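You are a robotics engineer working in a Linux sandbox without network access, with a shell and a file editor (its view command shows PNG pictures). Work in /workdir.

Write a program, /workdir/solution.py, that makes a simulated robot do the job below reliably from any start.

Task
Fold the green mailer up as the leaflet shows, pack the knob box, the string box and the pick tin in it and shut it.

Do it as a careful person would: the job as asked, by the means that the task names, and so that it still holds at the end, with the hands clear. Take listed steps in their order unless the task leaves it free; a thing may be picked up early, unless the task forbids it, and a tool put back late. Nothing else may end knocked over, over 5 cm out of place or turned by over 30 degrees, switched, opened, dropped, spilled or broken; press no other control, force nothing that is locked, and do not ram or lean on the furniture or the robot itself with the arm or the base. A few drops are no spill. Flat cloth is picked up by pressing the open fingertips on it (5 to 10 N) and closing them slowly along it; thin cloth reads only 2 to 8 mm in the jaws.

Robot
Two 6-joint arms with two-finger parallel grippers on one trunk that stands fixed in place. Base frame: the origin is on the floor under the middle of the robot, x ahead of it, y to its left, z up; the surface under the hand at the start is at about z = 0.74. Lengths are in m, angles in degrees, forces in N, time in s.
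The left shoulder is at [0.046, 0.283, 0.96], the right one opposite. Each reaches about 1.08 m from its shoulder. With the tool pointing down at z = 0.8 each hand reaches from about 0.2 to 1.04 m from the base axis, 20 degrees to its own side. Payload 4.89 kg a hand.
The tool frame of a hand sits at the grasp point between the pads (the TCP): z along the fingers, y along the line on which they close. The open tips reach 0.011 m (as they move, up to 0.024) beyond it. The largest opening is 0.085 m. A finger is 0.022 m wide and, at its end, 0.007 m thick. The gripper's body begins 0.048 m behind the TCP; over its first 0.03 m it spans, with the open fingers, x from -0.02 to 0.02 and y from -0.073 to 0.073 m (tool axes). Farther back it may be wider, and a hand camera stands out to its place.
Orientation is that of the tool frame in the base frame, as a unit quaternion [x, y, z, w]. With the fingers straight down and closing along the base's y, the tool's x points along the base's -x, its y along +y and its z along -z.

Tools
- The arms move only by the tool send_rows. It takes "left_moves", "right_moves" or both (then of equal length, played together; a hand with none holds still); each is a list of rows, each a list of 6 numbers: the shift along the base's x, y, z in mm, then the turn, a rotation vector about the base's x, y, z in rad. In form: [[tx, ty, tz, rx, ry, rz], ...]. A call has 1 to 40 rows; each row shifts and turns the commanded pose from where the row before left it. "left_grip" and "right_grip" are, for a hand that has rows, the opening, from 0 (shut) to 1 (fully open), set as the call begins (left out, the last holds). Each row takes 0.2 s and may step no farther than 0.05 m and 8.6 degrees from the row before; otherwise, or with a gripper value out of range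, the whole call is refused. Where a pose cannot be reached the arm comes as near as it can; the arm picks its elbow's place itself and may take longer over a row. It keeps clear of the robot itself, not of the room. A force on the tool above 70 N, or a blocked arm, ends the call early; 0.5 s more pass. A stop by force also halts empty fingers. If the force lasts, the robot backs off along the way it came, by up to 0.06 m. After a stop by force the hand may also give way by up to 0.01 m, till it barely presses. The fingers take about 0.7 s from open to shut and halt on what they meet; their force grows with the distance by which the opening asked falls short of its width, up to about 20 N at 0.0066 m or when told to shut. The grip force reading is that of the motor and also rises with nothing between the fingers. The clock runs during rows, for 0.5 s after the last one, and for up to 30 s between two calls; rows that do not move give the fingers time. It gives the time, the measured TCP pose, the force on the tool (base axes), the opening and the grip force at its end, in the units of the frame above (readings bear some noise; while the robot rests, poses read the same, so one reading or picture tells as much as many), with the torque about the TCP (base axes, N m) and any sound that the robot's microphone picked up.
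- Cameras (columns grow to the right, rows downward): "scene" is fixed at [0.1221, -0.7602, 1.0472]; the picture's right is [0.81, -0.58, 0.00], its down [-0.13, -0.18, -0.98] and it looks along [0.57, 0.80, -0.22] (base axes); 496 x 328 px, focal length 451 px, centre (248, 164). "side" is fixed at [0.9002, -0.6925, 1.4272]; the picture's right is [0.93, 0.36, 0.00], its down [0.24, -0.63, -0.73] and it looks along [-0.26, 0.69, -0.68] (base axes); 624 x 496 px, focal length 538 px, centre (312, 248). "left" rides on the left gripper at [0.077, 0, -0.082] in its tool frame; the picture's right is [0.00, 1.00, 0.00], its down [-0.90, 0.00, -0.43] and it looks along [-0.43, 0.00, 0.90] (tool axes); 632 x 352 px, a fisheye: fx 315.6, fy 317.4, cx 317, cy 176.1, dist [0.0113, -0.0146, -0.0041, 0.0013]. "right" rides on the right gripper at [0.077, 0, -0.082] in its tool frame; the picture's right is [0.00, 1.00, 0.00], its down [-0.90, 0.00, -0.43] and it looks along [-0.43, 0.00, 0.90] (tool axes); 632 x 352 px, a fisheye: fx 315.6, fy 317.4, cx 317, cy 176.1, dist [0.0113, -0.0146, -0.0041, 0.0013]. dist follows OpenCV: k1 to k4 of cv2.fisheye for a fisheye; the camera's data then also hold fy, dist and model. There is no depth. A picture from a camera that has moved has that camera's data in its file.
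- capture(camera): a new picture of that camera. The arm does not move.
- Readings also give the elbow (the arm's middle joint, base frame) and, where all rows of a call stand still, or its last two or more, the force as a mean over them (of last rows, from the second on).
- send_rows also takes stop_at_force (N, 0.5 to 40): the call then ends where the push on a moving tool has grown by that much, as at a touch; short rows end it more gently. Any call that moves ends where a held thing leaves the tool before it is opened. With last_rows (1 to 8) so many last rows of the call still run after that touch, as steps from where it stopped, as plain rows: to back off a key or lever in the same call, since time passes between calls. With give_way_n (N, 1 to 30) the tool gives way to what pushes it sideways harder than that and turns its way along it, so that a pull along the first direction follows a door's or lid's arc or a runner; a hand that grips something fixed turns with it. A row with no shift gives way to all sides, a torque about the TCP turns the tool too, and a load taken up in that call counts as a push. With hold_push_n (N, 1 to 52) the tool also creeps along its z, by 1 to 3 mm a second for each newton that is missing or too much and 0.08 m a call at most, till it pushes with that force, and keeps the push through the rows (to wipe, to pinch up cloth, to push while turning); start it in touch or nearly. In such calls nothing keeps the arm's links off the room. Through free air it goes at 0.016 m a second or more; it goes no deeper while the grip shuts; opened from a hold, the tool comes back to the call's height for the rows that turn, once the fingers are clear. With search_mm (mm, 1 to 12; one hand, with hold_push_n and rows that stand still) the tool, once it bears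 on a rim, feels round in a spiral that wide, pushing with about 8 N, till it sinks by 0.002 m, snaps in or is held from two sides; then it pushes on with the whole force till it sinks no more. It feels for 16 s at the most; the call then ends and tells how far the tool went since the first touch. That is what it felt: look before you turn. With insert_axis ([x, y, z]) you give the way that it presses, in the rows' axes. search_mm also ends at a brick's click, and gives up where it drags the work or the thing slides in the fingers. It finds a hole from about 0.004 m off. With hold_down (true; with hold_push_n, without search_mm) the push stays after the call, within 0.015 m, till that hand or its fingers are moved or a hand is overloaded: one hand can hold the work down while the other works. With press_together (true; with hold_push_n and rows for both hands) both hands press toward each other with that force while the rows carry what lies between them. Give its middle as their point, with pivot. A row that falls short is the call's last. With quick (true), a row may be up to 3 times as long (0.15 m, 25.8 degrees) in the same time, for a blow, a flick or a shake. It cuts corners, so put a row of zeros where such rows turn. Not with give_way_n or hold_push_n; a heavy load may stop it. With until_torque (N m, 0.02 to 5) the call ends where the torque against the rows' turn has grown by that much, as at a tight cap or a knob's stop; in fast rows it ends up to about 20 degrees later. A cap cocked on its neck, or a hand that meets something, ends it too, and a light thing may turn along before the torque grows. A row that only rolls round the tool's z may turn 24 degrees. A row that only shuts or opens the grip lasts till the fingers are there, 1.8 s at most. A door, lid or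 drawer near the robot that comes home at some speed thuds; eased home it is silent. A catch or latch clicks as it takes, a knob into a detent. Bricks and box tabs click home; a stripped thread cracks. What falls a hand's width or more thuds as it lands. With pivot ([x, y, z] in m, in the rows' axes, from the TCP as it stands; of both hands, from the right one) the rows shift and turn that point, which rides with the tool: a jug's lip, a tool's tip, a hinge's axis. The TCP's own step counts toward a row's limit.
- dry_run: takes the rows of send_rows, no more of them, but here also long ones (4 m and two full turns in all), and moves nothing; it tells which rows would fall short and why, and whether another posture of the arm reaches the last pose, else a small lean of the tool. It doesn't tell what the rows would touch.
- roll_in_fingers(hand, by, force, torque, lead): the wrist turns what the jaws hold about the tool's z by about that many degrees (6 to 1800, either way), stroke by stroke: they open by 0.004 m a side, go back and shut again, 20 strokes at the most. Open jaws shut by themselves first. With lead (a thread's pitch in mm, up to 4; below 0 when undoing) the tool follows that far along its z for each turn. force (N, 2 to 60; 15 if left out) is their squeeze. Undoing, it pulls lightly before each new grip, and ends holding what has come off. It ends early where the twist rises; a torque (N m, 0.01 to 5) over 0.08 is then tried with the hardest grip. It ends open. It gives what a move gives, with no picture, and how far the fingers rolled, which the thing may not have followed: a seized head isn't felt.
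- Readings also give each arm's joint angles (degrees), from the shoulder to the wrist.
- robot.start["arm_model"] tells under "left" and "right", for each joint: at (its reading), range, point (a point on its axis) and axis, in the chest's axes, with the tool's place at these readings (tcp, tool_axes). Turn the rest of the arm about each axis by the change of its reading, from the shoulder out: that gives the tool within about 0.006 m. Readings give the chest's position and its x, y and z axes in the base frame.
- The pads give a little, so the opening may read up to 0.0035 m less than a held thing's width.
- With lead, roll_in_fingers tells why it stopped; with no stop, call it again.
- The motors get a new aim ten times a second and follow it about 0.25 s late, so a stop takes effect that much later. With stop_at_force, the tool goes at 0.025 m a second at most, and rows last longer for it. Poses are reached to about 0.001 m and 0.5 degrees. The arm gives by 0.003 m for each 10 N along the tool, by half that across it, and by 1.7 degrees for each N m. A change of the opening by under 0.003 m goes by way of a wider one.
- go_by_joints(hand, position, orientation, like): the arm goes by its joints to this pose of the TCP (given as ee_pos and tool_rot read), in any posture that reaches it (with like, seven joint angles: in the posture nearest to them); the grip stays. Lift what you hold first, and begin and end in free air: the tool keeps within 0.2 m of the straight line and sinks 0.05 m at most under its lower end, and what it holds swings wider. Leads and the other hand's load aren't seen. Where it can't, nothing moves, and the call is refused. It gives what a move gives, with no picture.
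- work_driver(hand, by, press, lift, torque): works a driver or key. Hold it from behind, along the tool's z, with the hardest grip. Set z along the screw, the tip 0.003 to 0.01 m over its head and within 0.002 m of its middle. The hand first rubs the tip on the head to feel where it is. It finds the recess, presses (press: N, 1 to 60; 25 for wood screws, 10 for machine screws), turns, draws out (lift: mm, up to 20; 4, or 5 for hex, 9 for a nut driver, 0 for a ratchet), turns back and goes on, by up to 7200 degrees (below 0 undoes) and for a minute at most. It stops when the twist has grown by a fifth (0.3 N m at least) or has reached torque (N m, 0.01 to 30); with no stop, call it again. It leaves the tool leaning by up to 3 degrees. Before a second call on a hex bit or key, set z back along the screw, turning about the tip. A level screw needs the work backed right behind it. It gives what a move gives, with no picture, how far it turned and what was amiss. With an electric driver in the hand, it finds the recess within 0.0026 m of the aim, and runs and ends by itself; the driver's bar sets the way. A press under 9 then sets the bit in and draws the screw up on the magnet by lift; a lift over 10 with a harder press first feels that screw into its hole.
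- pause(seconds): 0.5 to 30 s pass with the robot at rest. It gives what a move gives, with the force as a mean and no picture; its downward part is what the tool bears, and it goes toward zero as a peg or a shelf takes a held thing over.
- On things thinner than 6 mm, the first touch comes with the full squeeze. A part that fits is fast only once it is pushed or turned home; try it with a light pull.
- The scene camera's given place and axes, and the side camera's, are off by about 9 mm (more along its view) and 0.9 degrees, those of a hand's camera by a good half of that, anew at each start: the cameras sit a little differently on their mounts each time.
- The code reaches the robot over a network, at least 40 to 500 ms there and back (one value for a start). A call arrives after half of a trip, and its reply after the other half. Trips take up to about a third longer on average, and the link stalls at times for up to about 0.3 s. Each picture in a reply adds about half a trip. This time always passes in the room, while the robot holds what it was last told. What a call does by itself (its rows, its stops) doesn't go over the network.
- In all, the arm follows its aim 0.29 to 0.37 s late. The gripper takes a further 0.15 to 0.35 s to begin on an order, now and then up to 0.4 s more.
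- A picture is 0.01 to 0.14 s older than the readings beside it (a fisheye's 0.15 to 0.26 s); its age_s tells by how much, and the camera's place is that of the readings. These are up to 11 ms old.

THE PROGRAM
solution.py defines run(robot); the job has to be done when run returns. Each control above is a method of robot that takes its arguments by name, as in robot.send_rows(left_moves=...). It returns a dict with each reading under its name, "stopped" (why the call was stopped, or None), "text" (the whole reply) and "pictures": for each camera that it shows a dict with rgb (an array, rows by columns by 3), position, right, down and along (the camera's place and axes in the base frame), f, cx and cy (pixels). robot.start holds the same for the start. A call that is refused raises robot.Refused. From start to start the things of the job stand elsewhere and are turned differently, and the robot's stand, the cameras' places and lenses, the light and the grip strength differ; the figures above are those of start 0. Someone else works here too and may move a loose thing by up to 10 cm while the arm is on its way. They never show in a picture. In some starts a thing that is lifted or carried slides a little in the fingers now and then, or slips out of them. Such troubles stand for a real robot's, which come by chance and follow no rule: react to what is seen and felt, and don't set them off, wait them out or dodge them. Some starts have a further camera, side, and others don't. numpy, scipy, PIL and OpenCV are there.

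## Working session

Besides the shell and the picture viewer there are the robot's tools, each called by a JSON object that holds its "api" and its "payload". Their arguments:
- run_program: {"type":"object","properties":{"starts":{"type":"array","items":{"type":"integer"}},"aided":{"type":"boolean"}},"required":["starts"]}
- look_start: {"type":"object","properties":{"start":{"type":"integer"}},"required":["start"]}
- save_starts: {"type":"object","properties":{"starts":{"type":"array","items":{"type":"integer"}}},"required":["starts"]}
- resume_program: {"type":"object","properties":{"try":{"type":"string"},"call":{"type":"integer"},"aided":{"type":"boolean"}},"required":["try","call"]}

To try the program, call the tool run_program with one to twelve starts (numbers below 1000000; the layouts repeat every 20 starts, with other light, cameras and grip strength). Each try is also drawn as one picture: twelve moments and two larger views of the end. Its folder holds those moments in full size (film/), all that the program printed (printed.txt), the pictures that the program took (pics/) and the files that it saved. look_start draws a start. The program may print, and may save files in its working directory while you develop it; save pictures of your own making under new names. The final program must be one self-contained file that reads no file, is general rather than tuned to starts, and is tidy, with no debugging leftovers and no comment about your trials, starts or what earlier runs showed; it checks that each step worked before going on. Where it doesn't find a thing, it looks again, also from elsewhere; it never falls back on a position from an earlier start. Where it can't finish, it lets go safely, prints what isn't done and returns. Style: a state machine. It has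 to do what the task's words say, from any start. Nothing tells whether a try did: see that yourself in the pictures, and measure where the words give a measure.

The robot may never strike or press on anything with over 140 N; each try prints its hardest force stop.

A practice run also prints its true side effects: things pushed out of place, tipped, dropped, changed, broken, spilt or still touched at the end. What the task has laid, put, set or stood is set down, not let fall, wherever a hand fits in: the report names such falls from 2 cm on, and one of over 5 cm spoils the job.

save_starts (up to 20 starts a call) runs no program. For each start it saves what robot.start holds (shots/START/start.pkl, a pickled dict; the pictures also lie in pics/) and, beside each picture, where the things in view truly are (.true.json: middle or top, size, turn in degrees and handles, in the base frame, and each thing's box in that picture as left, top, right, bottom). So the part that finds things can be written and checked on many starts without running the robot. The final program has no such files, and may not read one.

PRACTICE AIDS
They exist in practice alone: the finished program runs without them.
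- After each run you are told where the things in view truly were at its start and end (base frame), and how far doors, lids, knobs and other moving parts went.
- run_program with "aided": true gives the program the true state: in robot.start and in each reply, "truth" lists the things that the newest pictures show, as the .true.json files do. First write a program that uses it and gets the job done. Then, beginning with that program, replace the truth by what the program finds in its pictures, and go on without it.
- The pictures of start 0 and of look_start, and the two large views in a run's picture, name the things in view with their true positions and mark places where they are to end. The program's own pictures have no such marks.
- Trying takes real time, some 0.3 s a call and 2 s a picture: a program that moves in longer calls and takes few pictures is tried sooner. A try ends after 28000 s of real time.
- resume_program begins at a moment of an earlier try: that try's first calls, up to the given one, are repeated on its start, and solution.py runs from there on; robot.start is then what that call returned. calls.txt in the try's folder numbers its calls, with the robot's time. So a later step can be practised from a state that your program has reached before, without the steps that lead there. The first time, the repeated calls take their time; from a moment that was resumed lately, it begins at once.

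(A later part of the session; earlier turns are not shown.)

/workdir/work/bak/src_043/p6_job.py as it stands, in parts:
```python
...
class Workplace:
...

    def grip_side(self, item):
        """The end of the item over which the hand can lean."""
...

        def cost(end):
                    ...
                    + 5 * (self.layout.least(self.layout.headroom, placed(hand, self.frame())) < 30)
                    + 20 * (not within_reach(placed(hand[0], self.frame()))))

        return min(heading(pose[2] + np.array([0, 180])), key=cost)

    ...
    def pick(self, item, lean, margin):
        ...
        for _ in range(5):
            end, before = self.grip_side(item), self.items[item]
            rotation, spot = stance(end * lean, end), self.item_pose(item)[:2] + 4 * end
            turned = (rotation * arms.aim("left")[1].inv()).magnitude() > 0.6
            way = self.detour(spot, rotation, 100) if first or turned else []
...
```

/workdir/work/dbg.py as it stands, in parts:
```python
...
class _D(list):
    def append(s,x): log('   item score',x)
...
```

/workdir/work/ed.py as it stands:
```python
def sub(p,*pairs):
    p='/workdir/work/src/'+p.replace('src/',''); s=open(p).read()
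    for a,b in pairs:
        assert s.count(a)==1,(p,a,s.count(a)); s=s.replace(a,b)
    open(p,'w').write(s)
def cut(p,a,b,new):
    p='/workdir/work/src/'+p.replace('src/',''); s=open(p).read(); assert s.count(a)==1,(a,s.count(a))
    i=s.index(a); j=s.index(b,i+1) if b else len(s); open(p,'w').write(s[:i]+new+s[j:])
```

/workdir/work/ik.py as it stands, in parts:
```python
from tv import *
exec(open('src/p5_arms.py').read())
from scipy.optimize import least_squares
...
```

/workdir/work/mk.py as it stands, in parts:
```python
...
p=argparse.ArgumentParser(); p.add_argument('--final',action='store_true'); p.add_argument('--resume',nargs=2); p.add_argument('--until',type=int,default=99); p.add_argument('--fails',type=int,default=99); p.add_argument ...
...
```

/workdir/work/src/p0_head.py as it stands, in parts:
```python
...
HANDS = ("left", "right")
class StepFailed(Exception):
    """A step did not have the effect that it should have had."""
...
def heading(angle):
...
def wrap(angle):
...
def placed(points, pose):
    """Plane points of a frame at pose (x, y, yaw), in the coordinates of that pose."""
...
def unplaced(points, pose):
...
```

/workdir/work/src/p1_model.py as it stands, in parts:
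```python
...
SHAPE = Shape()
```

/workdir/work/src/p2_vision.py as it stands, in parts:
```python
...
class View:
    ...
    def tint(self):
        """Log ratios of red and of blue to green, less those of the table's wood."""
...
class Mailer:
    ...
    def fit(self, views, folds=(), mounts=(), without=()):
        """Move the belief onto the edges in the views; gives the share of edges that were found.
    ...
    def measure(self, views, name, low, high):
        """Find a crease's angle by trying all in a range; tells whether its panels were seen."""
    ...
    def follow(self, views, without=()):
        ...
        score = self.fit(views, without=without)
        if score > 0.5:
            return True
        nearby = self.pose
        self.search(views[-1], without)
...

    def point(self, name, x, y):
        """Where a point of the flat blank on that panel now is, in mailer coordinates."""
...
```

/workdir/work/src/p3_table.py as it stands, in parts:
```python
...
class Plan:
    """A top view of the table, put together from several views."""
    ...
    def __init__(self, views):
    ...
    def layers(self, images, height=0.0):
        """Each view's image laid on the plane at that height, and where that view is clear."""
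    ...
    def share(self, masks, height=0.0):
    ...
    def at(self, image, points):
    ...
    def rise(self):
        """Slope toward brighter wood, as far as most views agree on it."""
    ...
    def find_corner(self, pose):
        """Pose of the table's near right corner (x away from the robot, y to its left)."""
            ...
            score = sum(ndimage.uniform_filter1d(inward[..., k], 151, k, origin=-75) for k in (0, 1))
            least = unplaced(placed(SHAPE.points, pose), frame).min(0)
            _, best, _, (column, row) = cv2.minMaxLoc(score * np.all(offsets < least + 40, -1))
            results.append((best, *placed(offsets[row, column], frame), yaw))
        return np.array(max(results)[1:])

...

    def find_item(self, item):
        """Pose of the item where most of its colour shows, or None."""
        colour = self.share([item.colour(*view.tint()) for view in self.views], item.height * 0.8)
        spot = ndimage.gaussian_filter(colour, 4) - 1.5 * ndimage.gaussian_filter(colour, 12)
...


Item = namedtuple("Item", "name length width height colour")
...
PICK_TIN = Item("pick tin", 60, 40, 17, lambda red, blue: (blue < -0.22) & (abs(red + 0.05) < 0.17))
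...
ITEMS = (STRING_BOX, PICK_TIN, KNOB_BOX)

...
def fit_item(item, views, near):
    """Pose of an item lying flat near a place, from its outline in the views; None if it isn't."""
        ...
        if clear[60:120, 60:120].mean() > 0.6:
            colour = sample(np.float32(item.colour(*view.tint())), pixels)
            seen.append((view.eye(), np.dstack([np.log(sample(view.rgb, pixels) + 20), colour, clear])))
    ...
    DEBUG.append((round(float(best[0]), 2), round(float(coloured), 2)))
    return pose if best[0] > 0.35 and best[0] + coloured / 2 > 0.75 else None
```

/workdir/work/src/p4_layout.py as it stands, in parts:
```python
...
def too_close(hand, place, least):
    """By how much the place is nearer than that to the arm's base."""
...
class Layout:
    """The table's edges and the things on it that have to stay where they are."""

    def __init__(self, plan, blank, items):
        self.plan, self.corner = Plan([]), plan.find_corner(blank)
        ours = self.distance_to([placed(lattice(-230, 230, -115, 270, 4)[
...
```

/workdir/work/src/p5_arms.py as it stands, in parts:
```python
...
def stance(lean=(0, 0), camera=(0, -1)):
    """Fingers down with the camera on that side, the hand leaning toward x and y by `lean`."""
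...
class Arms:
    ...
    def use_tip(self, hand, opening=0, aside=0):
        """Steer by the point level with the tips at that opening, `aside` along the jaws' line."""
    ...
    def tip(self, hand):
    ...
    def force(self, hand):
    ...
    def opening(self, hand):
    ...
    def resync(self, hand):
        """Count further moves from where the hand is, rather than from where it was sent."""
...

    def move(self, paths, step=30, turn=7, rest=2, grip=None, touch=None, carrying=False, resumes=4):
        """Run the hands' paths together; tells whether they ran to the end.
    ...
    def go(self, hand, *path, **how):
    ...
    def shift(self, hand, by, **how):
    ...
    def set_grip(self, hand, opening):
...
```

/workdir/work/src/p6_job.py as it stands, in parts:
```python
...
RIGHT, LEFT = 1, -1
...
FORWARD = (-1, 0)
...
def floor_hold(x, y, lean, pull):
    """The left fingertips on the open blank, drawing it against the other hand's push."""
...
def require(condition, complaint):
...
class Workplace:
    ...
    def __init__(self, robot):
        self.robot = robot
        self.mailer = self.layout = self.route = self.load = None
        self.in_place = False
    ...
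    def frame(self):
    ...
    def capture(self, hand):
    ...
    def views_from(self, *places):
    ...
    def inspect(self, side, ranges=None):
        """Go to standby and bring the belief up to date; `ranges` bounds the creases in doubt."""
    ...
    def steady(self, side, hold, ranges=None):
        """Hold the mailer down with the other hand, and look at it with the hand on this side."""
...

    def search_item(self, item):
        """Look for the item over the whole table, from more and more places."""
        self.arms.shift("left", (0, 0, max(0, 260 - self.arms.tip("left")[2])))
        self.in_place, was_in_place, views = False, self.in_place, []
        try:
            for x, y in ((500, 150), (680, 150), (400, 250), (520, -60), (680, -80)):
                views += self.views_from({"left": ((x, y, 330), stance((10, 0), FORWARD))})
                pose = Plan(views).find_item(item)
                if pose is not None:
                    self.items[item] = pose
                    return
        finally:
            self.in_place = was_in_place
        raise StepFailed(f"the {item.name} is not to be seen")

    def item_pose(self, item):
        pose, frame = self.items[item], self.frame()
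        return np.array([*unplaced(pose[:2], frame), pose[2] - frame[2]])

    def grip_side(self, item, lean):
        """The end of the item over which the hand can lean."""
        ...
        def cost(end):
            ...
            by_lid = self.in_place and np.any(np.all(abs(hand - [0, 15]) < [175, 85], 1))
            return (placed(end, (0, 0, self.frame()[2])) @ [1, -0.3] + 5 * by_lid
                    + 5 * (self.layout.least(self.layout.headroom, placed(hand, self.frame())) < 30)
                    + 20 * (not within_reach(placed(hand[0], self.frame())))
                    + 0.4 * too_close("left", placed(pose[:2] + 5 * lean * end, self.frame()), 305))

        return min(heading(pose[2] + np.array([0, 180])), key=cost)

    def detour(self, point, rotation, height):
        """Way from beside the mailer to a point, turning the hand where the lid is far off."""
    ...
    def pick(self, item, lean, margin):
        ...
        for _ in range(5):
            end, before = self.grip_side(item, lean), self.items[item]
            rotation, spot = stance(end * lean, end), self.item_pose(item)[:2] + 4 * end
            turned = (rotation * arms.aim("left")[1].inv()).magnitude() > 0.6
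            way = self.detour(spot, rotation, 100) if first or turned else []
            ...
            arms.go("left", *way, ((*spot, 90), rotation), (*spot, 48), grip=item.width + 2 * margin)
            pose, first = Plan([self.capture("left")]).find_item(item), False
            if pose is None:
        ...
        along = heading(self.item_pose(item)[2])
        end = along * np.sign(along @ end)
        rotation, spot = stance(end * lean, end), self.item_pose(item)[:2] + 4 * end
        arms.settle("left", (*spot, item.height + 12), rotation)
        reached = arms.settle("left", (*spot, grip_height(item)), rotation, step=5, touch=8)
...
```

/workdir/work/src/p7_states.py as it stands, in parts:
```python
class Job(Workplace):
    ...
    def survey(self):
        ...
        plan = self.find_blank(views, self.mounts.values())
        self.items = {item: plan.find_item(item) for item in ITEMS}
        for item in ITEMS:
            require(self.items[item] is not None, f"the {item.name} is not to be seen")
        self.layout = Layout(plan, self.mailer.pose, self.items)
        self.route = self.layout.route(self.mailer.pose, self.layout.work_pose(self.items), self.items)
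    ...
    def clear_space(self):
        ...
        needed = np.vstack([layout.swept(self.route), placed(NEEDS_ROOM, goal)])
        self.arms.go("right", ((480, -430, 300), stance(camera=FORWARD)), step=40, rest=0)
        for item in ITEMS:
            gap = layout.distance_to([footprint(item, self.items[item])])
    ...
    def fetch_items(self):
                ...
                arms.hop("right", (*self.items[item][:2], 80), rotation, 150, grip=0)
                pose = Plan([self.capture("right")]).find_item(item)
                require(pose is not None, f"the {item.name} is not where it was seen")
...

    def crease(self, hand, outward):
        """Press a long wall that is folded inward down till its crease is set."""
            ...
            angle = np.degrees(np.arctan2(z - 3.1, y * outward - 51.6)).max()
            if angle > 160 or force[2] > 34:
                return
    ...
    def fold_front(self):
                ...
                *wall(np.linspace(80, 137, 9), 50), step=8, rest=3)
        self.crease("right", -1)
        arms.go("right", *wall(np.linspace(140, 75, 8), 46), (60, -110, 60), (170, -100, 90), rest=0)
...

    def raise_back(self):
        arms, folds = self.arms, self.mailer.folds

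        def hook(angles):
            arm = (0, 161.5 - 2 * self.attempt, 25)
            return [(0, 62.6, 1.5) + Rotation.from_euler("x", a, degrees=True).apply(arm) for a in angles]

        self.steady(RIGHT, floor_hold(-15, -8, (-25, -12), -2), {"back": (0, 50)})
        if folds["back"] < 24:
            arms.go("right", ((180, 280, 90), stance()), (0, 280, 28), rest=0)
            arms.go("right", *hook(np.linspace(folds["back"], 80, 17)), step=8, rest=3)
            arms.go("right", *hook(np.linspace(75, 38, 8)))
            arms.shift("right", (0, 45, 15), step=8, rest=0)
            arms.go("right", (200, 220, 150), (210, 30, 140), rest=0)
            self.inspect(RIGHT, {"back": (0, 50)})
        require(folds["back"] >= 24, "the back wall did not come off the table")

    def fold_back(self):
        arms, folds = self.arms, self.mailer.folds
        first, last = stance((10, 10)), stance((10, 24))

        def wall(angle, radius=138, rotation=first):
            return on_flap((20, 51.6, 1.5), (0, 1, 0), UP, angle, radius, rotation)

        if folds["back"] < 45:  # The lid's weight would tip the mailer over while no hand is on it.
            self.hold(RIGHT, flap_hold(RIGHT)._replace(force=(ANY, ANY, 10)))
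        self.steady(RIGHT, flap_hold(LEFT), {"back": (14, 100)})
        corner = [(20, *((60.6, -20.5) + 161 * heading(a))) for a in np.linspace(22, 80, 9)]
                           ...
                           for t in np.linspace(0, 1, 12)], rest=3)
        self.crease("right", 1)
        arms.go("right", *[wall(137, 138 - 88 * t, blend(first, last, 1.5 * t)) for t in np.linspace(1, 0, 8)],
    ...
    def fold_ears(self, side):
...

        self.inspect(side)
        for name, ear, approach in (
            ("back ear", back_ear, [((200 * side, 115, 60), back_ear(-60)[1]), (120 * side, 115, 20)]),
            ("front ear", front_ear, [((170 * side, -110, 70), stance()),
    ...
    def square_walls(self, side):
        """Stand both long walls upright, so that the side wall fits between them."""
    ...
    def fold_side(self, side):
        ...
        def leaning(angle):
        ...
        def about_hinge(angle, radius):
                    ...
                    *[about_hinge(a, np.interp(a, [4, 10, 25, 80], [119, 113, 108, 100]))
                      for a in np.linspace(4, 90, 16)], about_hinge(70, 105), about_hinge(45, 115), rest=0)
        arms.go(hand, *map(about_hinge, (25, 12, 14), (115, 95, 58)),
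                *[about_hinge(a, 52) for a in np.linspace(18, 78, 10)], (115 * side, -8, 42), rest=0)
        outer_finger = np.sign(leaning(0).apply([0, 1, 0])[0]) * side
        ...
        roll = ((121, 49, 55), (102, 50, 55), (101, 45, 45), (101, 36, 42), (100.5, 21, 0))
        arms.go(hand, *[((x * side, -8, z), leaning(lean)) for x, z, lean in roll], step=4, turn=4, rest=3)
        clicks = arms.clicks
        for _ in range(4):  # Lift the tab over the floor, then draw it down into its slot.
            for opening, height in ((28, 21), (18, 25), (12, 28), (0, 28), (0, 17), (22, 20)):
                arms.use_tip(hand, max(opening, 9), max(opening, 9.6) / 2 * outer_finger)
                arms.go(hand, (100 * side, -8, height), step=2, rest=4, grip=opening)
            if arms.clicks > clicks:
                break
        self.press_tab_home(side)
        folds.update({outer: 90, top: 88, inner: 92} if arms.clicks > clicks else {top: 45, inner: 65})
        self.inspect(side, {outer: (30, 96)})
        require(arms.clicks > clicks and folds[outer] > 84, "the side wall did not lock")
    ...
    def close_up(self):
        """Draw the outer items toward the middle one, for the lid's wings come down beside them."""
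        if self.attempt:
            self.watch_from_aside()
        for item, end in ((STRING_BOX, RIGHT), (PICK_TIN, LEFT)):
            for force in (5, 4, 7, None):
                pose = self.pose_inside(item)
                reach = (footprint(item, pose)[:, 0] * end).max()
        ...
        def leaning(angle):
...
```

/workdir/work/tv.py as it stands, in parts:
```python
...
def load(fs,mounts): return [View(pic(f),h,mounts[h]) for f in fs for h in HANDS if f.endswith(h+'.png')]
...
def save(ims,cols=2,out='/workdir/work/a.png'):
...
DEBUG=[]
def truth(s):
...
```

```bash
cd /workdir/work; cat > e1.py <<'E'
from ed import *
# ---- back wall by a pinch on the tuck flap
cut('p7_states.py','    def raise_back(self):','    def fold_back(self):','''    def raise_back(self):
        """Pinch the tuck flap and draw the lid up by it, taut, so that only the back crease bends."""
        arms, folds = self.arms, self.mailer.folds

        def on_tuck(back):
            lean = 0.35 * back
            y, z = (51.6, 1.5) + 163 * heading(back) + 31 * heading(90 + lean)
            return (0, y, z), stance((0, -lean), (1, 0))

        self.steady(RIGHT, floor_hold(-15, -8, (-25, -12), -2), {"back": (0, 50)})
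        if folds["back"] < 24:
            _, y, z = self.mailer.point("tuck", 0, 267)
            arms.use_tip("right", 56)
            arms.go("right", ((180, y - 10, z + 50), on_tuck(0)[1]), (0, y - 10, z + 30), rest=0, grip=56)
            arms.go("right", (0, y - 10, z - 14), on_tuck(folds["back"]), step=6, rest=3)
            arms.resync("right")
            arms.use_tip("right")
            arms.go("right", on_tuck(folds["back"]), rest=6, grip=0)
            arms.go("right", *map(on_tuck, np.linspace(folds["back"], 78, 17)), step=5, rest=3)
            arms.go("right", *map(on_tuck, np.linspace(74, 34, 9)), step=7)
            arms.set_grip("right", 56)
            arms.shift("right", (0, 20, 40), step=10, rest=0)
            arms.go("right", (200, 200, 160), ((210, 30, 140), stance()), rest=0)
            self.inspect(RIGHT, {"back": (0, 50)})
        require(folds["back"] >= 24, "the back wall did not come off the table")

''')
sub('p7_states.py',
('def crease(self, hand, outward):','def crease(self, hand, outward, enough):'),
('if angle > 160 or force[2] > 34:','if angle > enough or force[2] > 34:'),
('self.crease("right", -1)','self.crease("right", -1, 158)'),
('self.crease("right", 1)','self.crease("right", 1, 160)'),
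('''        self.items = {item: plan.find_item(item) for item in ITEMS}
''','''        corner = plan.find_corner(self.mailer.pose)
        on_table = unplaced(plan.grid, corner).min(-1) > 0
        self.items = {item: plan.find_item(item, within=on_table) for item in ITEMS}
'''),
('Layout(plan, self.mailer.pose, self.items)','Layout(plan, corner, self.mailer.pose, self.items)'),
('pose = Plan([self.capture("right")]).find_item(item)','pose = Plan([self.capture("right")]).find_item(item, self.items[item][:2])'),
('''        self.inspect(side)
        self.square_walls(side)
''','''        if self.attempt:
            self.mailer.measure(self.inspect(side, {outer: (0, 96)}), inner, 0, 110)
        self.inspect(side)
        self.square_walls(side)
'''),
('''about_hinge(70, 105), about_hinge(45, 115), rest=0)''','''about_hinge(70, 105), about_hinge(45, 115),
                    step=14, rest=0)'''),
('''(115 * side, -8, 42), rest=0)''','''(115 * side, -8, 42), step=12, rest=0)'''),
('''        arms.go(hand, *[((x * side, -8, z), leaning(lean)) for x, z, lean in roll], step=4, turn=4, rest=3)
        clicks = arms.clicks
        for _ in range(4):  # Lift the tab over the floor, then draw it down into its slot.
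''','''        folds.update({top: 45, inner: 65})
        arms.go(hand, *[((x * side, -8, z), leaning(lean)) for x, z, lean in roll], step=4, turn=4, rest=3)
        clicks, rolled_in = arms.clicks, arms.opening(hand) < 33
        for _ in range(7 if rolled_in else 1):  # Lift the tab over the floor, then draw it down into its slot.
'''),
('''        folds.update({outer: 90, top: 88, inner: 92} if arms.clicks > clicks else {top: 45, inner: 65})
''','''        if arms.clicks > clicks:
            folds.update({outer: 90, top: 88, inner: 92})
'''))
sub('p4_layout.py',('def __init__(self, plan, blank, items):','def __init__(self, plan, corner, blank, items):'),
('Plan([]), plan.find_corner(blank)','Plan([]), corner'))
sub('p5_arms.py',('resumes=4','resumes=8'))
cut('p3_table.py','    def find_item(self, item):','Item = namedtuple','''    def find_item(self, item, expected=None, within=True):
        """Pose of the item where most of its colour shows, else where it is expected, else None."""
        colour = self.share([item.colour(view) for view in self.views], item.height * 0.8)
        spot = (ndimage.gaussian_filter(colour, 4) - 1.5 * ndimage.gaussian_filter(colour, 12)) * within
        for _ in range(3):
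            _, best, _, (column, row) = cv2.minMaxLoc(spot)
            pose = fit_item(item, self.views, self.grid[row, column]) if best > 0.04 else None
            if pose is not None:
                return pose
            cv2.circle(spot, (column, row), 10, 0, -1)
        return None if expected is None else fit_item(item, self.views, expected)


def blue_parts(view):
    red, blue = view.tint()
    return blue > np.maximum(0.72 + red, 0.3 - 0.4 * red)


def yellow_parts(view):
    """Where the picture is overexposed, both the wood and the yellow look paler."""
    red, blue = view.tint()
    blown = np.float32(view.rgb[..., 0] > 248)
    paler = cv2.blur(blown * blue, (61, 61)) / (cv2.blur(blown, (61, 61)) + 0.1)
    return (blue < np.clip(paler, 0, 0.17) - 0.22) & (abs(red + 0.05) < 0.17)


def red_parts(view):
    red, blue = view.tint()
    return (red > 0.2) & (blue > 0.15 - 0.4 * red)


''')
cut('p3_table.py','STRING_BOX = Item(','ITEMS = ','''STRING_BOX = Item("string box", 78, 46, 18, blue_parts)
PICK_TIN = Item("pick tin", 60, 40, 17, yellow_parts)
KNOB_BOX = Item("knob box", 74, 44, 22, red_parts)
''')
sub('p3_table.py',('item.colour(*view.tint())','item.colour(view)'))
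sub('p2_vision.py',('''        if score > 0.5:
            return True
''','''        if score > 0.5 or (without and self.fit(views) > 0.5):
            return True
'''))
sub('p6_job.py',
('def grip_side(self, item, lean):','def grip_side(self, item):'),
('''            return (placed(end, (0, 0, self.frame()[2])) @ [1, -0.3] + 5 * by_lid
''','''            ahead = placed(end, (0, 0, self.frame()[2])) @ heading(-12)  # The wrist cannot turn right round.
            return (ahead + 10 * (ahead > 0.92) + 5 * by_lid
'''),
('''self.frame())))
                    + 0.4 * too_close("left", placed(pose[:2] + 5 * lean * end, self.frame()), 305))
''','''self.frame()))))
'''),
('''    def detour(self''','''    def grip_pose(self, item, end, lean):
        """Close to its arm's base the hand leans less, or the elbow would fold too far."""
        spot = self.item_pose(item)[:2] + 4 * end
        lean -= too_close("left", placed(spot + 5 * lean * end, self.frame()), 298) / 5
        return stance(end * lean, end), spot

    def detour(self'''),
('''self.grip_side(item, lean), self.items[item]
            rotation, spot = stance(end * lean, end), self.item_pose(item)[:2] + 4 * end
''','''self.grip_side(item), self.items[item]
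            rotation, spot = self.grip_pose(item, end, lean)
'''),
('''        end = along * np.sign(along @ end)
        rotation, spot = stance(end * lean, end), self.item_pose(item)[:2] + 4 * end
''','''        rotation, spot = self.grip_pose(item, along * np.sign(along @ end), lean)
'''),
('Plan([self.capture("left")]).find_item(item), False','Plan([self.capture("left")]).find_item(item, before[:2]), False'))
E
python e1.py; python mk.py; cat > t2.py <<'E'
from tv import *
Z={h:np.zeros(6) for h in HANDS}
sets=pickle.load(open('sets.pkl','rb')); sets[1202]=files('044_start202')[6:12]; sets[2202]=files('044_start202')[12:18]
for s,fs in sets.items():
    T=truth(s); V=load(fs,Z); P=Plan(V); out=[]; W=True
    if s%20==2: c=P.find_corner(T['green mailer']); W=unplaced(P.grid,c).min(-1)>0; print(c,unplaced((912,-508),c))
    for item in ITEMS:
        DEBUG.clear(); p=P.find_item(item,within=W)
        e=None if p is None else np.r_[np.linalg.norm(p[:2]-T[item.name][:2]),abs(wrap(2*(p[2]-T[item.name][2]))/2)]
        if e is None or e.max()>9 or len(DEBUG)>1 or DEBUG[0][0]+DEBUG[0][1]/2<0.9: out.append(f'{item.name} {e} {DEBUG}')
    if out: print(s,'|'.join(out))
E
python t2.py
```

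```text
[ 194.9 -121.3  -45. ] [780.5 233.6]
102 string box [12.7  0. ] [(0.74, 0.69)]|pick tin [15.6  3. ] [(0.56, 0.92)]
103 string box [9.6 0. ] [(0.78, 0.86)]
114 knob box [15.5  0. ] [(0.7, 0.94)]
104 knob box [17.6  1. ] [(0.67, 0.82)]
107 string box [11.5  1. ] [(0.69, 0.84)]
108 string box [10.1  0. ] [(0.82, 0.9)]
115 string box [11.4  3. ] [(0.62, 0.86)]|pick tin None [(0.35, 0.9), (0.49, 0.17), (0.3, 0.69)]
116 knob box [9.3 1. ] [(0.63, 0.93)]
[ 658.8 -568.1   45. ] [ 221.6 -136.5]
202 string box [5.4 1. ] [(0.56, 0.63)]|pick tin [303.9  13. ] [(0.38, 0.35), (0.25, 0.61), (0.73, 0.58)]
206 string box [11.2  1. ] [(0.8, 0.91)]|knob box [9.6 1. ] [(0.69, 0.95)]
209 pick tin [6.4 1. ] [(0.4, 0.95)]|knob box [13.7  0. ] [(0.67, 0.97)]
216 pick tin [12.6  0. ] [(0.54, 0.83)]|knob box [9. 1.] [(0.74, 0.96)]
217 string box [13.9  0. ] [(0.75, 0.8)]
[ 192.8 -122.   -44. ] [785.5 221.9]
1202 string box [4.9 0. ] [(0.52, 0.53)]|pick tin [342.4  19. ] [(0.39, 0.42), (0.2, 0.82), (0.69, 0.42)]
[ 192.1 -118.4  -45. ] [784.5 233.6]
2202 string box [4.9 0. ] [(0.49, 0.55)]|pick tin [389.2  14. ] [(0.39, 0.37), (0.21, 0.72), (0.62, 0.51)]
```

```bash
cd /workdir/work; cat > t1.py <<'E'
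from tv import *
Z={h:np.zeros(6) for h in HANDS}
sets=pickle.load(open('sets.pkl','rb')); ims=[]
for s in range(100,120):
    T=truth(s); V=load(sets[s],Z); P=Plan(V); c=P.find_corner(T['green mailer']); rise=np.float32(P.rise())
    xs=np.arange(500,900,4); g=np.dstack(np.meshgrid(xs,np.arange(0,600,4)))
    pr=np.clip(P.at(rise,placed(g,c))@heading(c[2]),-.06,.06).mean(0)
    print(s,c,xs[pr.argmin()],round(pr.min(),3),*[unplaced(T[n][:2],c).astype(int) for n in ('green mailer','string box','pick tin','knob box')],unplaced((680,150),c).astype(int)[0],unplaced((680,-80),c).astype(int)[0])
    if s%2==0:
        g=placed(np.dstack(np.meshgrid(np.arange(-100,900,4),np.arange(1100,-100,-4))),c)
        L,cl=P.layers([v.rgb for v in V]); im=np.float32(np.ma.median(np.ma.array(L,mask=np.repeat(~cl[...,None],3,-1)),0).filled(0)); ims.append(P.at(im,g).astype(np.uint8))
save(ims,5)
E
python t1.py
```

```text
100 [ 321.3 -497.6    1. ] 584 -0.036 [380 360] [363 610] [453 519] [252 638] 369 365
101 [ 319. -342.    0.] 676 -0.028 [316 268] [481 594] [461 479] [223 542] 361 361
102 [ 194.9 -121.3  -45. ] 636 -0.041 [340 404] [132 551] [402 612] [545 539] 151 313
103 [ 218. -438.    0.] 676 -0.04 [396 220] [224 644] [582 559] [244 522] 462 462
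104 [ 326. -390.    0.] 808 -0.031 [284 240] [386 633] [427 521] [232 632] 354 354
105 [ 221. -436.    0.] 636 -0.029 [288 392] [198 566] [556 480] [347 619] 459 459
106 [ 220. -343.    0.] 808 -0.028 [440 260] [269 636] [505 533] [239 535] 460 460
107 [ 270.3 -441.6   -1. ] 568 -0.043 [248 328] [239 589] [339 589] [490 583] 399 403
108 [ 220. -483.    0.] 668 -0.04 [224 260] [372 609] [239 525] [516 511] 460 460
109 [ 271. -390.    0.] 584 -0.033 [268 220] [528 562] [455 509] [284 526] 409 409
110 [ 211.4 -492.    -1. ] 812 -0.03 [340 268] [501 516] [526 612] [368 622] 457 461
111 [ 270. -437.    0.] 672 -0.042 [300 292] [302 607] [520 537] [189 519] 410 410
112 [ 271. -442.    0.] 592 -0.026 [420 288] [116 515] [507 528] [534 443] 409 409
113 [ 323. -335.    0.] 820 -0.029 [396 300] [343 633] [502 557] [214 533] 357 357
114 [ 267.5 -475.1   -1. ] 812 -0.029 [220 316] [448 527] [343 572] [180 670] 401 405
115 [ 319.2 -440.1   -1. ] 624 -0.015 [336 280] [356 577] [504 567] [248 543] 350 354
116 [ 212. -448.    0.] 660 -0.024 [268 292] [428 625] [209 576] [329 576] 468 468
117 [ 222. -386.    0.] 684 -0.027 [264 260] [267 607] [512 594] [456 455] 458 458
118 [ 274. -388.    0.] 584 -0.024 [272 200] [376 479] [476 509] [230 563] 406 406
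119 [ 273. -436.    0.] 632 -0.023 [356 304] [343 615] [507 593] [154 561] 407 407
```

View /workdir/work/a.png

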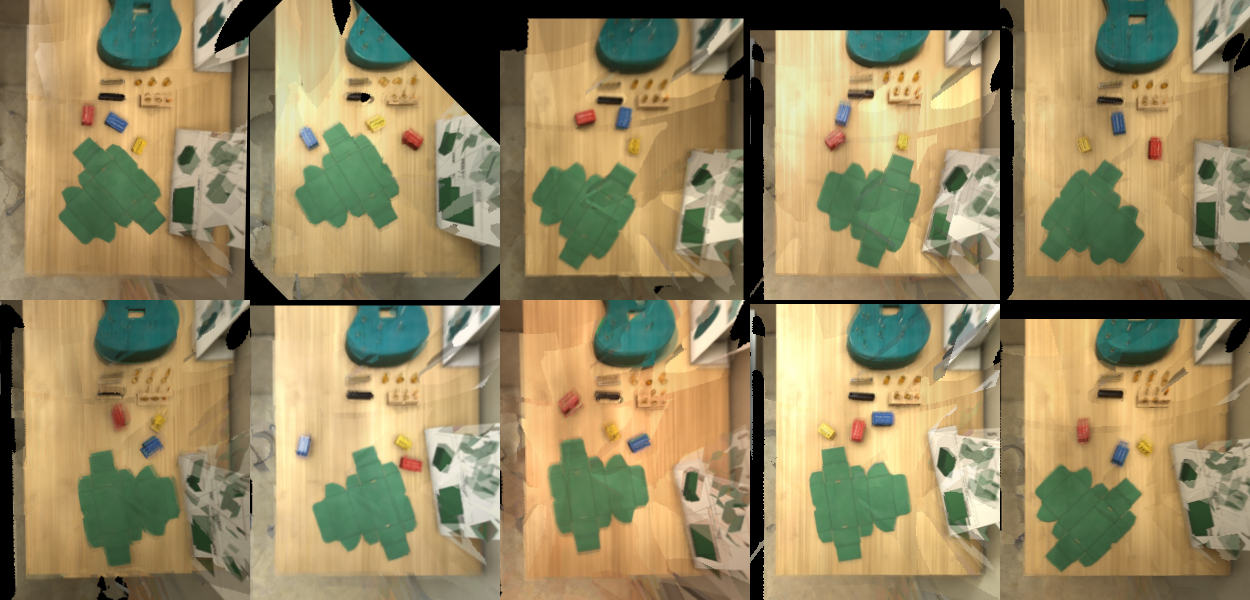

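```bash
cd /workdir/work; cat > e1.py <<'E'
from ed import *
cut('p3_table.py','def blue_parts(view):','Item = namedtuple','')
cut('p3_table.py','STRING_BOX = Item(','ITEMS = ','''STRING_BOX = Item("string box", 78, 46, 18, lambda red, blue: blue > np.maximum(0.72 + red, 0.3 - 0.4 * red))
PICK_TIN = Item("pick tin", 60, 40, 17, lambda red, blue: (blue < -0.22) & (abs(red + 0.05) < 0.17))
KNOB_BOX = Item("knob box", 74, 44, 22, lambda red, blue: (red > 0.2) & (blue > 0.15 - 0.4 * red))
''')
sub('p3_table.py',('[item.colour(view) for','[item.colour(*view.tint()) for'),('(item.colour(view))','(item.colour(*view.tint()))'),
('''            least = unplaced(placed(SHAPE.points, pose), frame).min(0)
            _, best, _, (column, row) = cv2.minMaxLoc(score * np.all(offsets < least + 40, -1))
''','''            bears_blank = np.all(offsets < unplaced(placed(SHAPE.points, pose), frame).min(0) + 40, -1)
            before_robot = offsets[..., 0] > unplaced((0, 0), frame)[0] + 130
            _, best, _, (column, row) = cv2.minMaxLoc(score * bears_blank * before_robot)
'''),
('best[0] > 0.35 and best[0] + coloured / 2 > 0.75','best[0] > 0.32 and best[0] + coloured / 2 > 0.75'))
sub('p7_states.py',
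('''        on_table = unplaced(plan.grid, corner).min(-1) > 0
        self.items = {item: plan.find_item(item, within=on_table) for item in ITEMS}
        for item in ITEMS:
            require(self.items[item] is not None, f"the {item.name} is not to be seen")
''','''        inward = unplaced(plan.grid, corner)
        self.on_table = (inward.min(-1) > 0) & (inward[..., 0] < TABLE_DEPTH)
        arms.go("right", ((480, -430, 300), stance(camera=FORWARD)), step=40, rest=0)
        for item in ITEMS:
            self.items[item] = plan.find_item(item, within=self.on_table)
            if self.items[item] is None:
                self.search_item(item)
'''),
('''        self.arms.go("right", ((480, -430, 300), stance(camera=FORWARD)), step=40, rest=0)
''',''))
sub('p0_head.py',('UP = (0','TABLE_DEPTH = 700  # As far in as things may lie; the leaflets stand behind that.\nUP = (0'))
cut('p6_job.py','    def search_item(self, item):','    def item_pose','''    def search_item(self, item):
        """Look for the item over the whole table, from one place after another."""
        height = 280 if self.in_place else 200
        self.arms.shift("left", (0, 0, max(0, height - self.arms.tip("left")[2])))
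        self.in_place, was_in_place = False, self.in_place
        try:
            for x, y in ((500, 150), (680, 150), (420, 220), (520, -60), (680, -80)):
                views = self.views_from({"left": ((x, y, height), stance((8, 0), FORWARD))})
                pose = Plan(views).find_item(item, within=self.on_table)
                if pose is not None:
                    self.items[item] = pose
                    return
        finally:
            self.in_place = was_in_place
        raise StepFailed(f"the {item.name} is not to be seen")

''')
sub('p6_job.py',('self.mailer = self.layout = self.route = self.load = None','self.mailer = self.on_table = self.layout = self.route = self.load = None'))
E
python e1.py; python mk.py --until 10 --fails 3; cat > t2.py <<'E'
from tv import *
Z={h:np.zeros(6) for h in HANDS}
sets=pickle.load(open('sets.pkl','rb')); sets[1202]=files('044_start202')[6:12]; sets[2202]=files('044_start202')[12:18]
for s in (102,115,202,1202,2202):
    T=truth(s); V=load(sets[s],Z); P=Plan(V); out=[]
    c=P.find_corner(T['green mailer']); i=unplaced(P.grid,c); W=(i.min(-1)>0)&(i[...,0]<700); print(c)
    for item in ITEMS:
        DEBUG.clear(); p=P.find_item(item,within=W)
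        e=None if p is None else np.r_[np.linalg.norm(p[:2]-T[item.name][:2]),abs(wrap(2*(p[2]-T[item.name][2]))/2)]
        out.append(f'{item.name} {e} {DEBUG}')
    print(s,'|'.join(out))
E
python t2.py
```

```text
[ 194.9 -121.3  -45. ]
102 string box [12.7  0. ] [(0.74, 0.69)]|pick tin [15.6  3. ] [(0.56, 0.92)]|knob box [5.2 2. ] [(0.76, 0.93)]
[ 319.2 -440.1   -1. ]
115 string box [11.4  3. ] [(0.62, 0.86)]|pick tin [17.5  0. ] [(0.35, 0.9)]|knob box [7.6 1. ] [(0.64, 0.97)]
[ 192.1 -118.4  -45. ]
202 string box [5.4 1. ] [(0.56, 0.63)]|pick tin None [(0.36, 0.3), (0.38, 0.26), (0.37, 0.11)]|knob box [5.1 1. ] [(0.78, 0.92)]
[ 192.8 -122.   -44. ]
1202 string box [4.9 0. ] [(0.52, 0.53)]|pick tin None [(0.39, 0.28), (0.27, 0.33), (0.4, 0.12)]|knob box [4. 1.] [(0.79, 0.95)]
[ 192.1 -118.4  -45. ]
2202 string box [4.9 0. ] [(0.49, 0.55)]|pick tin None [(0.4, 0.32), (0.39, 0.28), (0.32, 0.18)]|knob box [3. 0.] [(0.78, 0.89)]
```

```bash
cd /workdir/work; python mk.py --until 9 --fails 3
```

```text
(no output)
```

{"api": "run_program", "payload": {"starts": [202,204,210], "aided": true}}

```text
start 202: the program ran to its end; ended at 41 s after 30 calls; force stops 0; side effects: none; picture: runs/047_start202/film.png
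truly, at the start (base frame, m): green mailer middle [0.721, -0.076, 0.741], turned 75.0 degrees; knob box middle [0.962, -0.126, 0.751], turned -82.0 degrees; green mailer inside top [0.717, -0.074, 0.743], turned 75.0 degrees; string box middle [0.679, 0.175, 0.749], turned 74.0 degrees; pick tin middle [0.913, 0.027, 0.748], turned -16.0 degrees; green mailer right lid wing middle [0.592, 0.072, 0.741], turned to 0.0 degrees (shut 90.0, open 0.0); green mailer right back ear middle [0.673, 0.059, 0.741], turned to 0.0 degrees (shut 90.0, open 0.0); green mailer tuck flap middle [0.49, -0.014, 0.741], turned to -0.0 degrees (shut 90.0, open 0.0); green mailer left lid wing middle [0.536, -0.139, 0.741], turned to 0.0 degrees (shut 90.0, open 0.0); green mailer left back ear middle [0.613, -0.168, 0.741], turned to 0.0 degrees (shut 90.0, open 0.0); green mailer lid middle [0.564, -0.033, 0.741], turned to -0.0 degrees (shut 90.0, open 0.0); green mailer left wall top middle [0.679, -0.233, 0.741], turned to -0.0 degrees (shut 90.0, open 0.0); green mailer left inner wall middle [0.67, -0.265, 0.741], turned to -0.0 degrees (shut 90.0, open 0.0); green mailer left outer wall middle [0.687, -0.2, 0.741], turned to -0.0 degrees (shut 90.0, open 0.0); green mailer right inner wall middle [0.772, 0.114, 0.741], turned to -0.0 degrees (shut 90.0, open 0.0); green mailer right wall top middle [0.763, 0.082, 0.741], turned to -0.0 degrees (shut 90.0, open 0.0)
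truly, at the end (base frame, m): green mailer middle [0.721, -0.076, 0.741], turned 75.0 degrees; knob box middle [0.962, -0.126, 0.751], turned -82.0 degrees; green mailer inside top [0.717, -0.074, 0.743], turned 75.0 degrees; string box middle [0.679, 0.175, 0.749], turned 74.0 degrees; pick tin middle [0.913, 0.027, 0.748], turned -16.0 degrees; green mailer back wall middle [0.641, -0.054, 0.741], turned to -0.0 degrees (shut 90.0, open 0.0); green mailer left back ear middle [0.613, -0.168, 0.741], turned to 0.0 degrees (shut 90.0, open 0.0); green mailer front wall middle [0.8, -0.097, 0.741], turned to 0.0 degrees (shut 90.0, open 0.0); green mailer left outer wall middle [0.687, -0.2, 0.741], turned to -0.0 degrees (shut 90.0, open 0.0); green mailer lid middle [0.564, -0.033, 0.741], turned to -0.0 degrees (shut 90.0, open 0.0); green mailer right back ear middle [0.673, 0.059, 0.741], turned to 0.0 degrees (shut 90.0, open 0.0); green mailer right outer wall middle [0.754, 0.049, 0.741], turned to -0.0 degrees (shut 90.0, open 0.0); green mailer left wall top middle [0.679, -0.233, 0.741], turned to -0.0 degrees (shut 90.0, open 0.0); green mailer left lid wing middle [0.536, -0.139, 0.741], turned to 0.0 degrees (shut 90.0, open 0.0); green mailer left front ear middle [0.768, -0.21, 0.741], turned to -0.0 degrees (shut 90.0, open 0.0); green mailer right lid wing middle [0.592, 0.072, 0.741], turned to 0.0 degrees (shut 90.0, open 0.0)
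truly, parts that move: green mailer right lid wing turns from 90 (shut) to 0 (open) degrees: 0 at the start, 0 to 0 on the way, 0 at the end; green mailer right back ear turns from 90 (shut) to 0 (open) degrees: 0 at the start, 0 to 0 on the way, 0 at the end; green mailer tuck flap turns from 90 (shut) to 0 (open) degrees: -0 at the start, -0 to -0 on the way, -0 at the end; green mailer left lid wing turns from 90 (shut) to 0 (open) degrees: 0 at the start, 0 to 0 on the way, 0 at the end; green mailer left back ear turns from 90 (shut) to 0 (open) degrees: 0 at the start, 0 to 0 on the way, 0 at the end; green mailer lid turns from 90 (shut) to 0 (open) degrees: -0 at the start, -0 to -0 on the way, -0 at the end; green mailer left wall top turns from 90 (shut) to 0 (open) degrees: -0 at the start, -0 to -0 on the way, -0 at the end; green mailer left inner wall turns from 90 (shut) to 0 (open) degrees: -0 at the start, -0 to -0 on the way, -0 at the end
Could not find the mailer and the parts: the pick tin is not to be seen.
Could not find the mailer and the parts: the left hand did not get where it was sent.
Could not find the mailer and the parts: the left hand did not get where it was sent.
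undone ['find the mailer and the parts']

start 204: the program ran to its end; ended at 362 s after 179 calls; force stops 0; side effects: parts box left side is still touched; parts box left roll is still touched; picture: runs/047_start204/film.png
truly, at the start (base frame, m): green mailer middle [0.61, -0.15, 0.741], turned 58.0 degrees; knob box middle [0.558, 0.242, 0.751], turned 15.0 degrees; green mailer inside top [0.606, -0.148, 0.743], turned 58.0 degrees; string box middle [0.712, 0.243, 0.749], turned -102.0 degrees; pick tin middle [0.753, 0.131, 0.748], turned 79.0 degrees; saddle bridge middle [0.66, 0.383, 0.747], turned -87.0 degrees; dome knob middle [0.76, 0.383, 0.749], turned -90.0 degrees; tailpiece middle [0.66, 0.32, 0.746], turned -93.0 degrees; thumbwheel middle [0.79, 0.31, 0.765], turned -90.0 degrees; dome knob middle [0.818, 0.383, 0.749], turned -90.0 degrees; thumbwheel middle [0.83, 0.31, 0.765], turned -90.0 degrees; thumbwheel block middle [0.83, 0.31, 0.754], turned -90.0 degrees; green mailer back wall middle [0.54, -0.107, 0.741], turned to -0.0 degrees (shut 90.0, open 0.0); dome knob middle [0.876, 0.383, 0.749], turned -90.0 degrees; switch tip middle [0.87, 0.31, 0.763], turned -90.0 degrees; green mailer left back ear middle [0.479, -0.208, 0.741], turned to 0.0 degrees (shut 90.0, open 0.0)
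truly, at the end (base frame, m): green mailer middle [0.495, -0.127, 0.742], turned -85.0 degrees; knob box middle [0.558, 0.242, 0.751], turned 15.0 degrees; green mailer inside top [0.499, -0.127, 0.743], turned -85.0 degrees; string box middle [0.712, 0.243, 0.749], turned -102.0 degrees; pick tin middle [0.753, 0.131, 0.748], turned 79.0 degrees; green mailer left wall top middle [0.481, 0.035, 0.741], turned to 2.0 degrees (shut 90.0, open 0.0); green mailer left outer wall middle [0.484, 0.001, 0.741], turned to -0.2 degrees (shut 90.0, open 0.0); green mailer left inner wall middle [0.478, 0.068, 0.743], turned to 0.2 degrees (shut 90.0, open 0.0); green mailer left back ear middle [0.546, -0.008, 0.771], turned to -30.9 degrees (shut 90.0, open 0.0); green mailer left front ear middle [0.416, -0.019, 0.767], turned to -30.3 degrees (shut 90.0, open 0.0); green mailer left lid wing middle [0.528, -0.014, 0.852], turned to 0.0 degrees (shut 90.0, open 0.0); green mailer right lid wing middle [0.547, -0.232, 0.852], turned to 0.0 degrees (shut 90.0, open 0.0); green mailer right inner wall middle [0.512, -0.322, 0.742], turned to 0.1 degrees (shut 90.0, open 0.0); green mailer right front ear middle [0.437, -0.247, 0.767], turned to -30.0 degrees (shut 90.0, open 0.0); green mailer right wall top middle [0.509, -0.289, 0.742], turned to 0.2 degrees (shut 90.0, open 0.0); green mailer back wall middle [0.544, -0.123, 0.772], turned to 93.7 degrees (shut 90.0, open 0.0)
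truly, parts that move: green mailer back wall turns from 90 (shut) to 0 (open) degrees: -0 at the start, -0.1 to 159.3 on the way, 93.7 at the end; green mailer left back ear turns from 90 (shut) to 0 (open) degrees: 0 at the start, -66.8 to 0.3 on the way, -30.9 at the end; green mailer left outer wall turns from 90 (shut) to 0 (open) degrees: -0 at the start, -0.2 to 0.1 on the way, -0.2 at the end; green mailer lid turns from 90 (shut) to 0 (open) degrees: -0 at the start, -14.1 to 9.2 on the way, 1.6 at the end; green mailer left lid wing turns from 90 (shut) to 0 (open) degrees: 0 at the start, -0.1 to 0.4 on the way, 0 at the end; green mailer left inner wall turns from 90 (shut) to 0 (open) degrees: -0 at the start, -0 to 0.3 on the way, 0.2 at the end; green mailer left wall top turns from 90 (shut) to 0 (open) degrees: -0 at the start, -0.3 to 2 on the way, 2 at the end; green mailer right lid wing turns from 90 (shut) to 0 (open) degrees: 0 at the start, -0.1 to 0.3 on the way, 0 at the end
stop

start 210: the program ran to its end; ended at 353 s after 180 calls; force stops 0; side effects: parts box left roll is still touched; picture: runs/047_start210/film.png
truly, at the start (base frame, m): green mailer middle [0.556, -0.23, 0.741], turned -81.0 degrees; knob box middle [0.591, 0.124, 0.751], turned -76.0 degrees; green mailer inside top [0.56, -0.229, 0.743], turned -81.0 degrees; string box middle [0.722, 0.017, 0.749], turned -145.0 degrees; pick tin middle [0.748, 0.111, 0.748], turned -124.0 degrees; thumbwheel middle [0.69, 0.21, 0.765], turned -90.0 degrees; thumbwheel middle [0.73, 0.21, 0.765], turned -90.0 degrees; tailpiece middle [0.56, 0.22, 0.746], turned -93.0 degrees; dome knob middle [0.66, 0.283, 0.749], turned -90.0 degrees; thumbwheel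 block middle [0.73, 0.21, 0.754], turned -90.0 degrees; switch tip middle [0.77, 0.21, 0.763], turned -90.0 degrees; saddle bridge middle [0.56, 0.283, 0.747], turned -87.0 degrees; dome knob middle [0.718, 0.283, 0.749], turned -90.0 degrees; dome knob middle [0.776, 0.283, 0.749], turned -90.0 degrees; green mailer right wall top middle [0.581, -0.391, 0.741], turned to -0.0 degrees (shut 90.0, open 0.0); green mailer right inner wall middle [0.586, -0.423, 0.741], turned to -0.0 degrees (shut 90.0, open 0.0)
truly, at the end (base frame, m): green mailer middle [0.467, -0.118, 0.742], turned -85.0 degrees; knob box middle [0.648, 0.12, 0.751], turned 3.0 degrees; green mailer inside top [0.471, -0.118, 0.743], turned -85.0 degrees; string box middle [0.445, 0.297, 0.749], turned -176.0 degrees; pick tin middle [0.748, 0.111, 0.748], turned -124.0 degrees; green mailer left wall top middle [0.454, 0.044, 0.741], turned to 0.8 degrees (shut 90.0, open 0.0); green mailer left outer wall middle [0.456, 0.01, 0.741], turned to -0.2 degrees (shut 90.0, open 0.0); green mailer left inner wall middle [0.451, 0.077, 0.742], turned to 0.1 degrees (shut 90.0, open 0.0); green mailer left back ear middle [0.518, 0.001, 0.771], turned to -26.2 degrees (shut 90.0, open 0.0); green mailer left front ear middle [0.389, -0.01, 0.768], turned to -32.1 degrees (shut 90.0, open 0.0); green mailer left lid wing middle [0.505, -0.006, 0.852], turned to 0.1 degrees (shut 90.0, open 0.0); green mailer right lid wing middle [0.522, -0.224, 0.852], turned to 0.1 degrees (shut 90.0, open 0.0); green mailer right front ear middle [0.407, -0.238, 0.768], turned to -32.0 degrees (shut 90.0, open 0.0); green mailer right inner wall middle [0.482, -0.314, 0.742], turned to 0.1 degrees (shut 90.0,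 open 0.0); green mailer right wall top middle [0.479, -0.281, 0.742], turned to 0.3 degrees (shut 90.0, open 0.0); green mailer right outer wall middle [0.477, -0.247, 0.742], turned to 0.0 degrees (shut 90.0, open 0.0)
truly, parts that move: green mailer right wall top turns from 90 (shut) to 0 (open) degrees: -0 at the start, -0.6 to 0.3 on the way, 0.3 at the end; green mailer right inner wall turns from 90 (shut) to 0 (open) degrees: -0 at the start, -0 to 0.7 on the way, 0.1 at the end; green mailer right outer wall turns from 90 (shut) to 0 (open) degrees: -0 at the start, -0 to 0.1 on the way, 0 at the end; green mailer right front ear turns from 90 (shut) to 0 (open) degrees: -0 at the start, -68.5 to 0.1 on the way, -32 at the end; green mailer right back ear turns from 90 (shut) to 0 (open) degrees: 0 at the start, -56.7 to 0.2 on the way, -56.7 at the end; green mailer front wall turns from 90 (shut) to 0 (open) degrees: 0 at the start, 0 to 158.3 on the way, 78.2 at the end; green mailer left front ear turns from 90 (shut) to 0 (open) degrees: -0 at the start, -68.5 to -0 on the way, -32.1 at the end; green mailer left inner wall turns from 90 (shut) to 0 (open) degrees: -0 at the start, -0 to 0.2 on the way, 0.1 at the end
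stop
```

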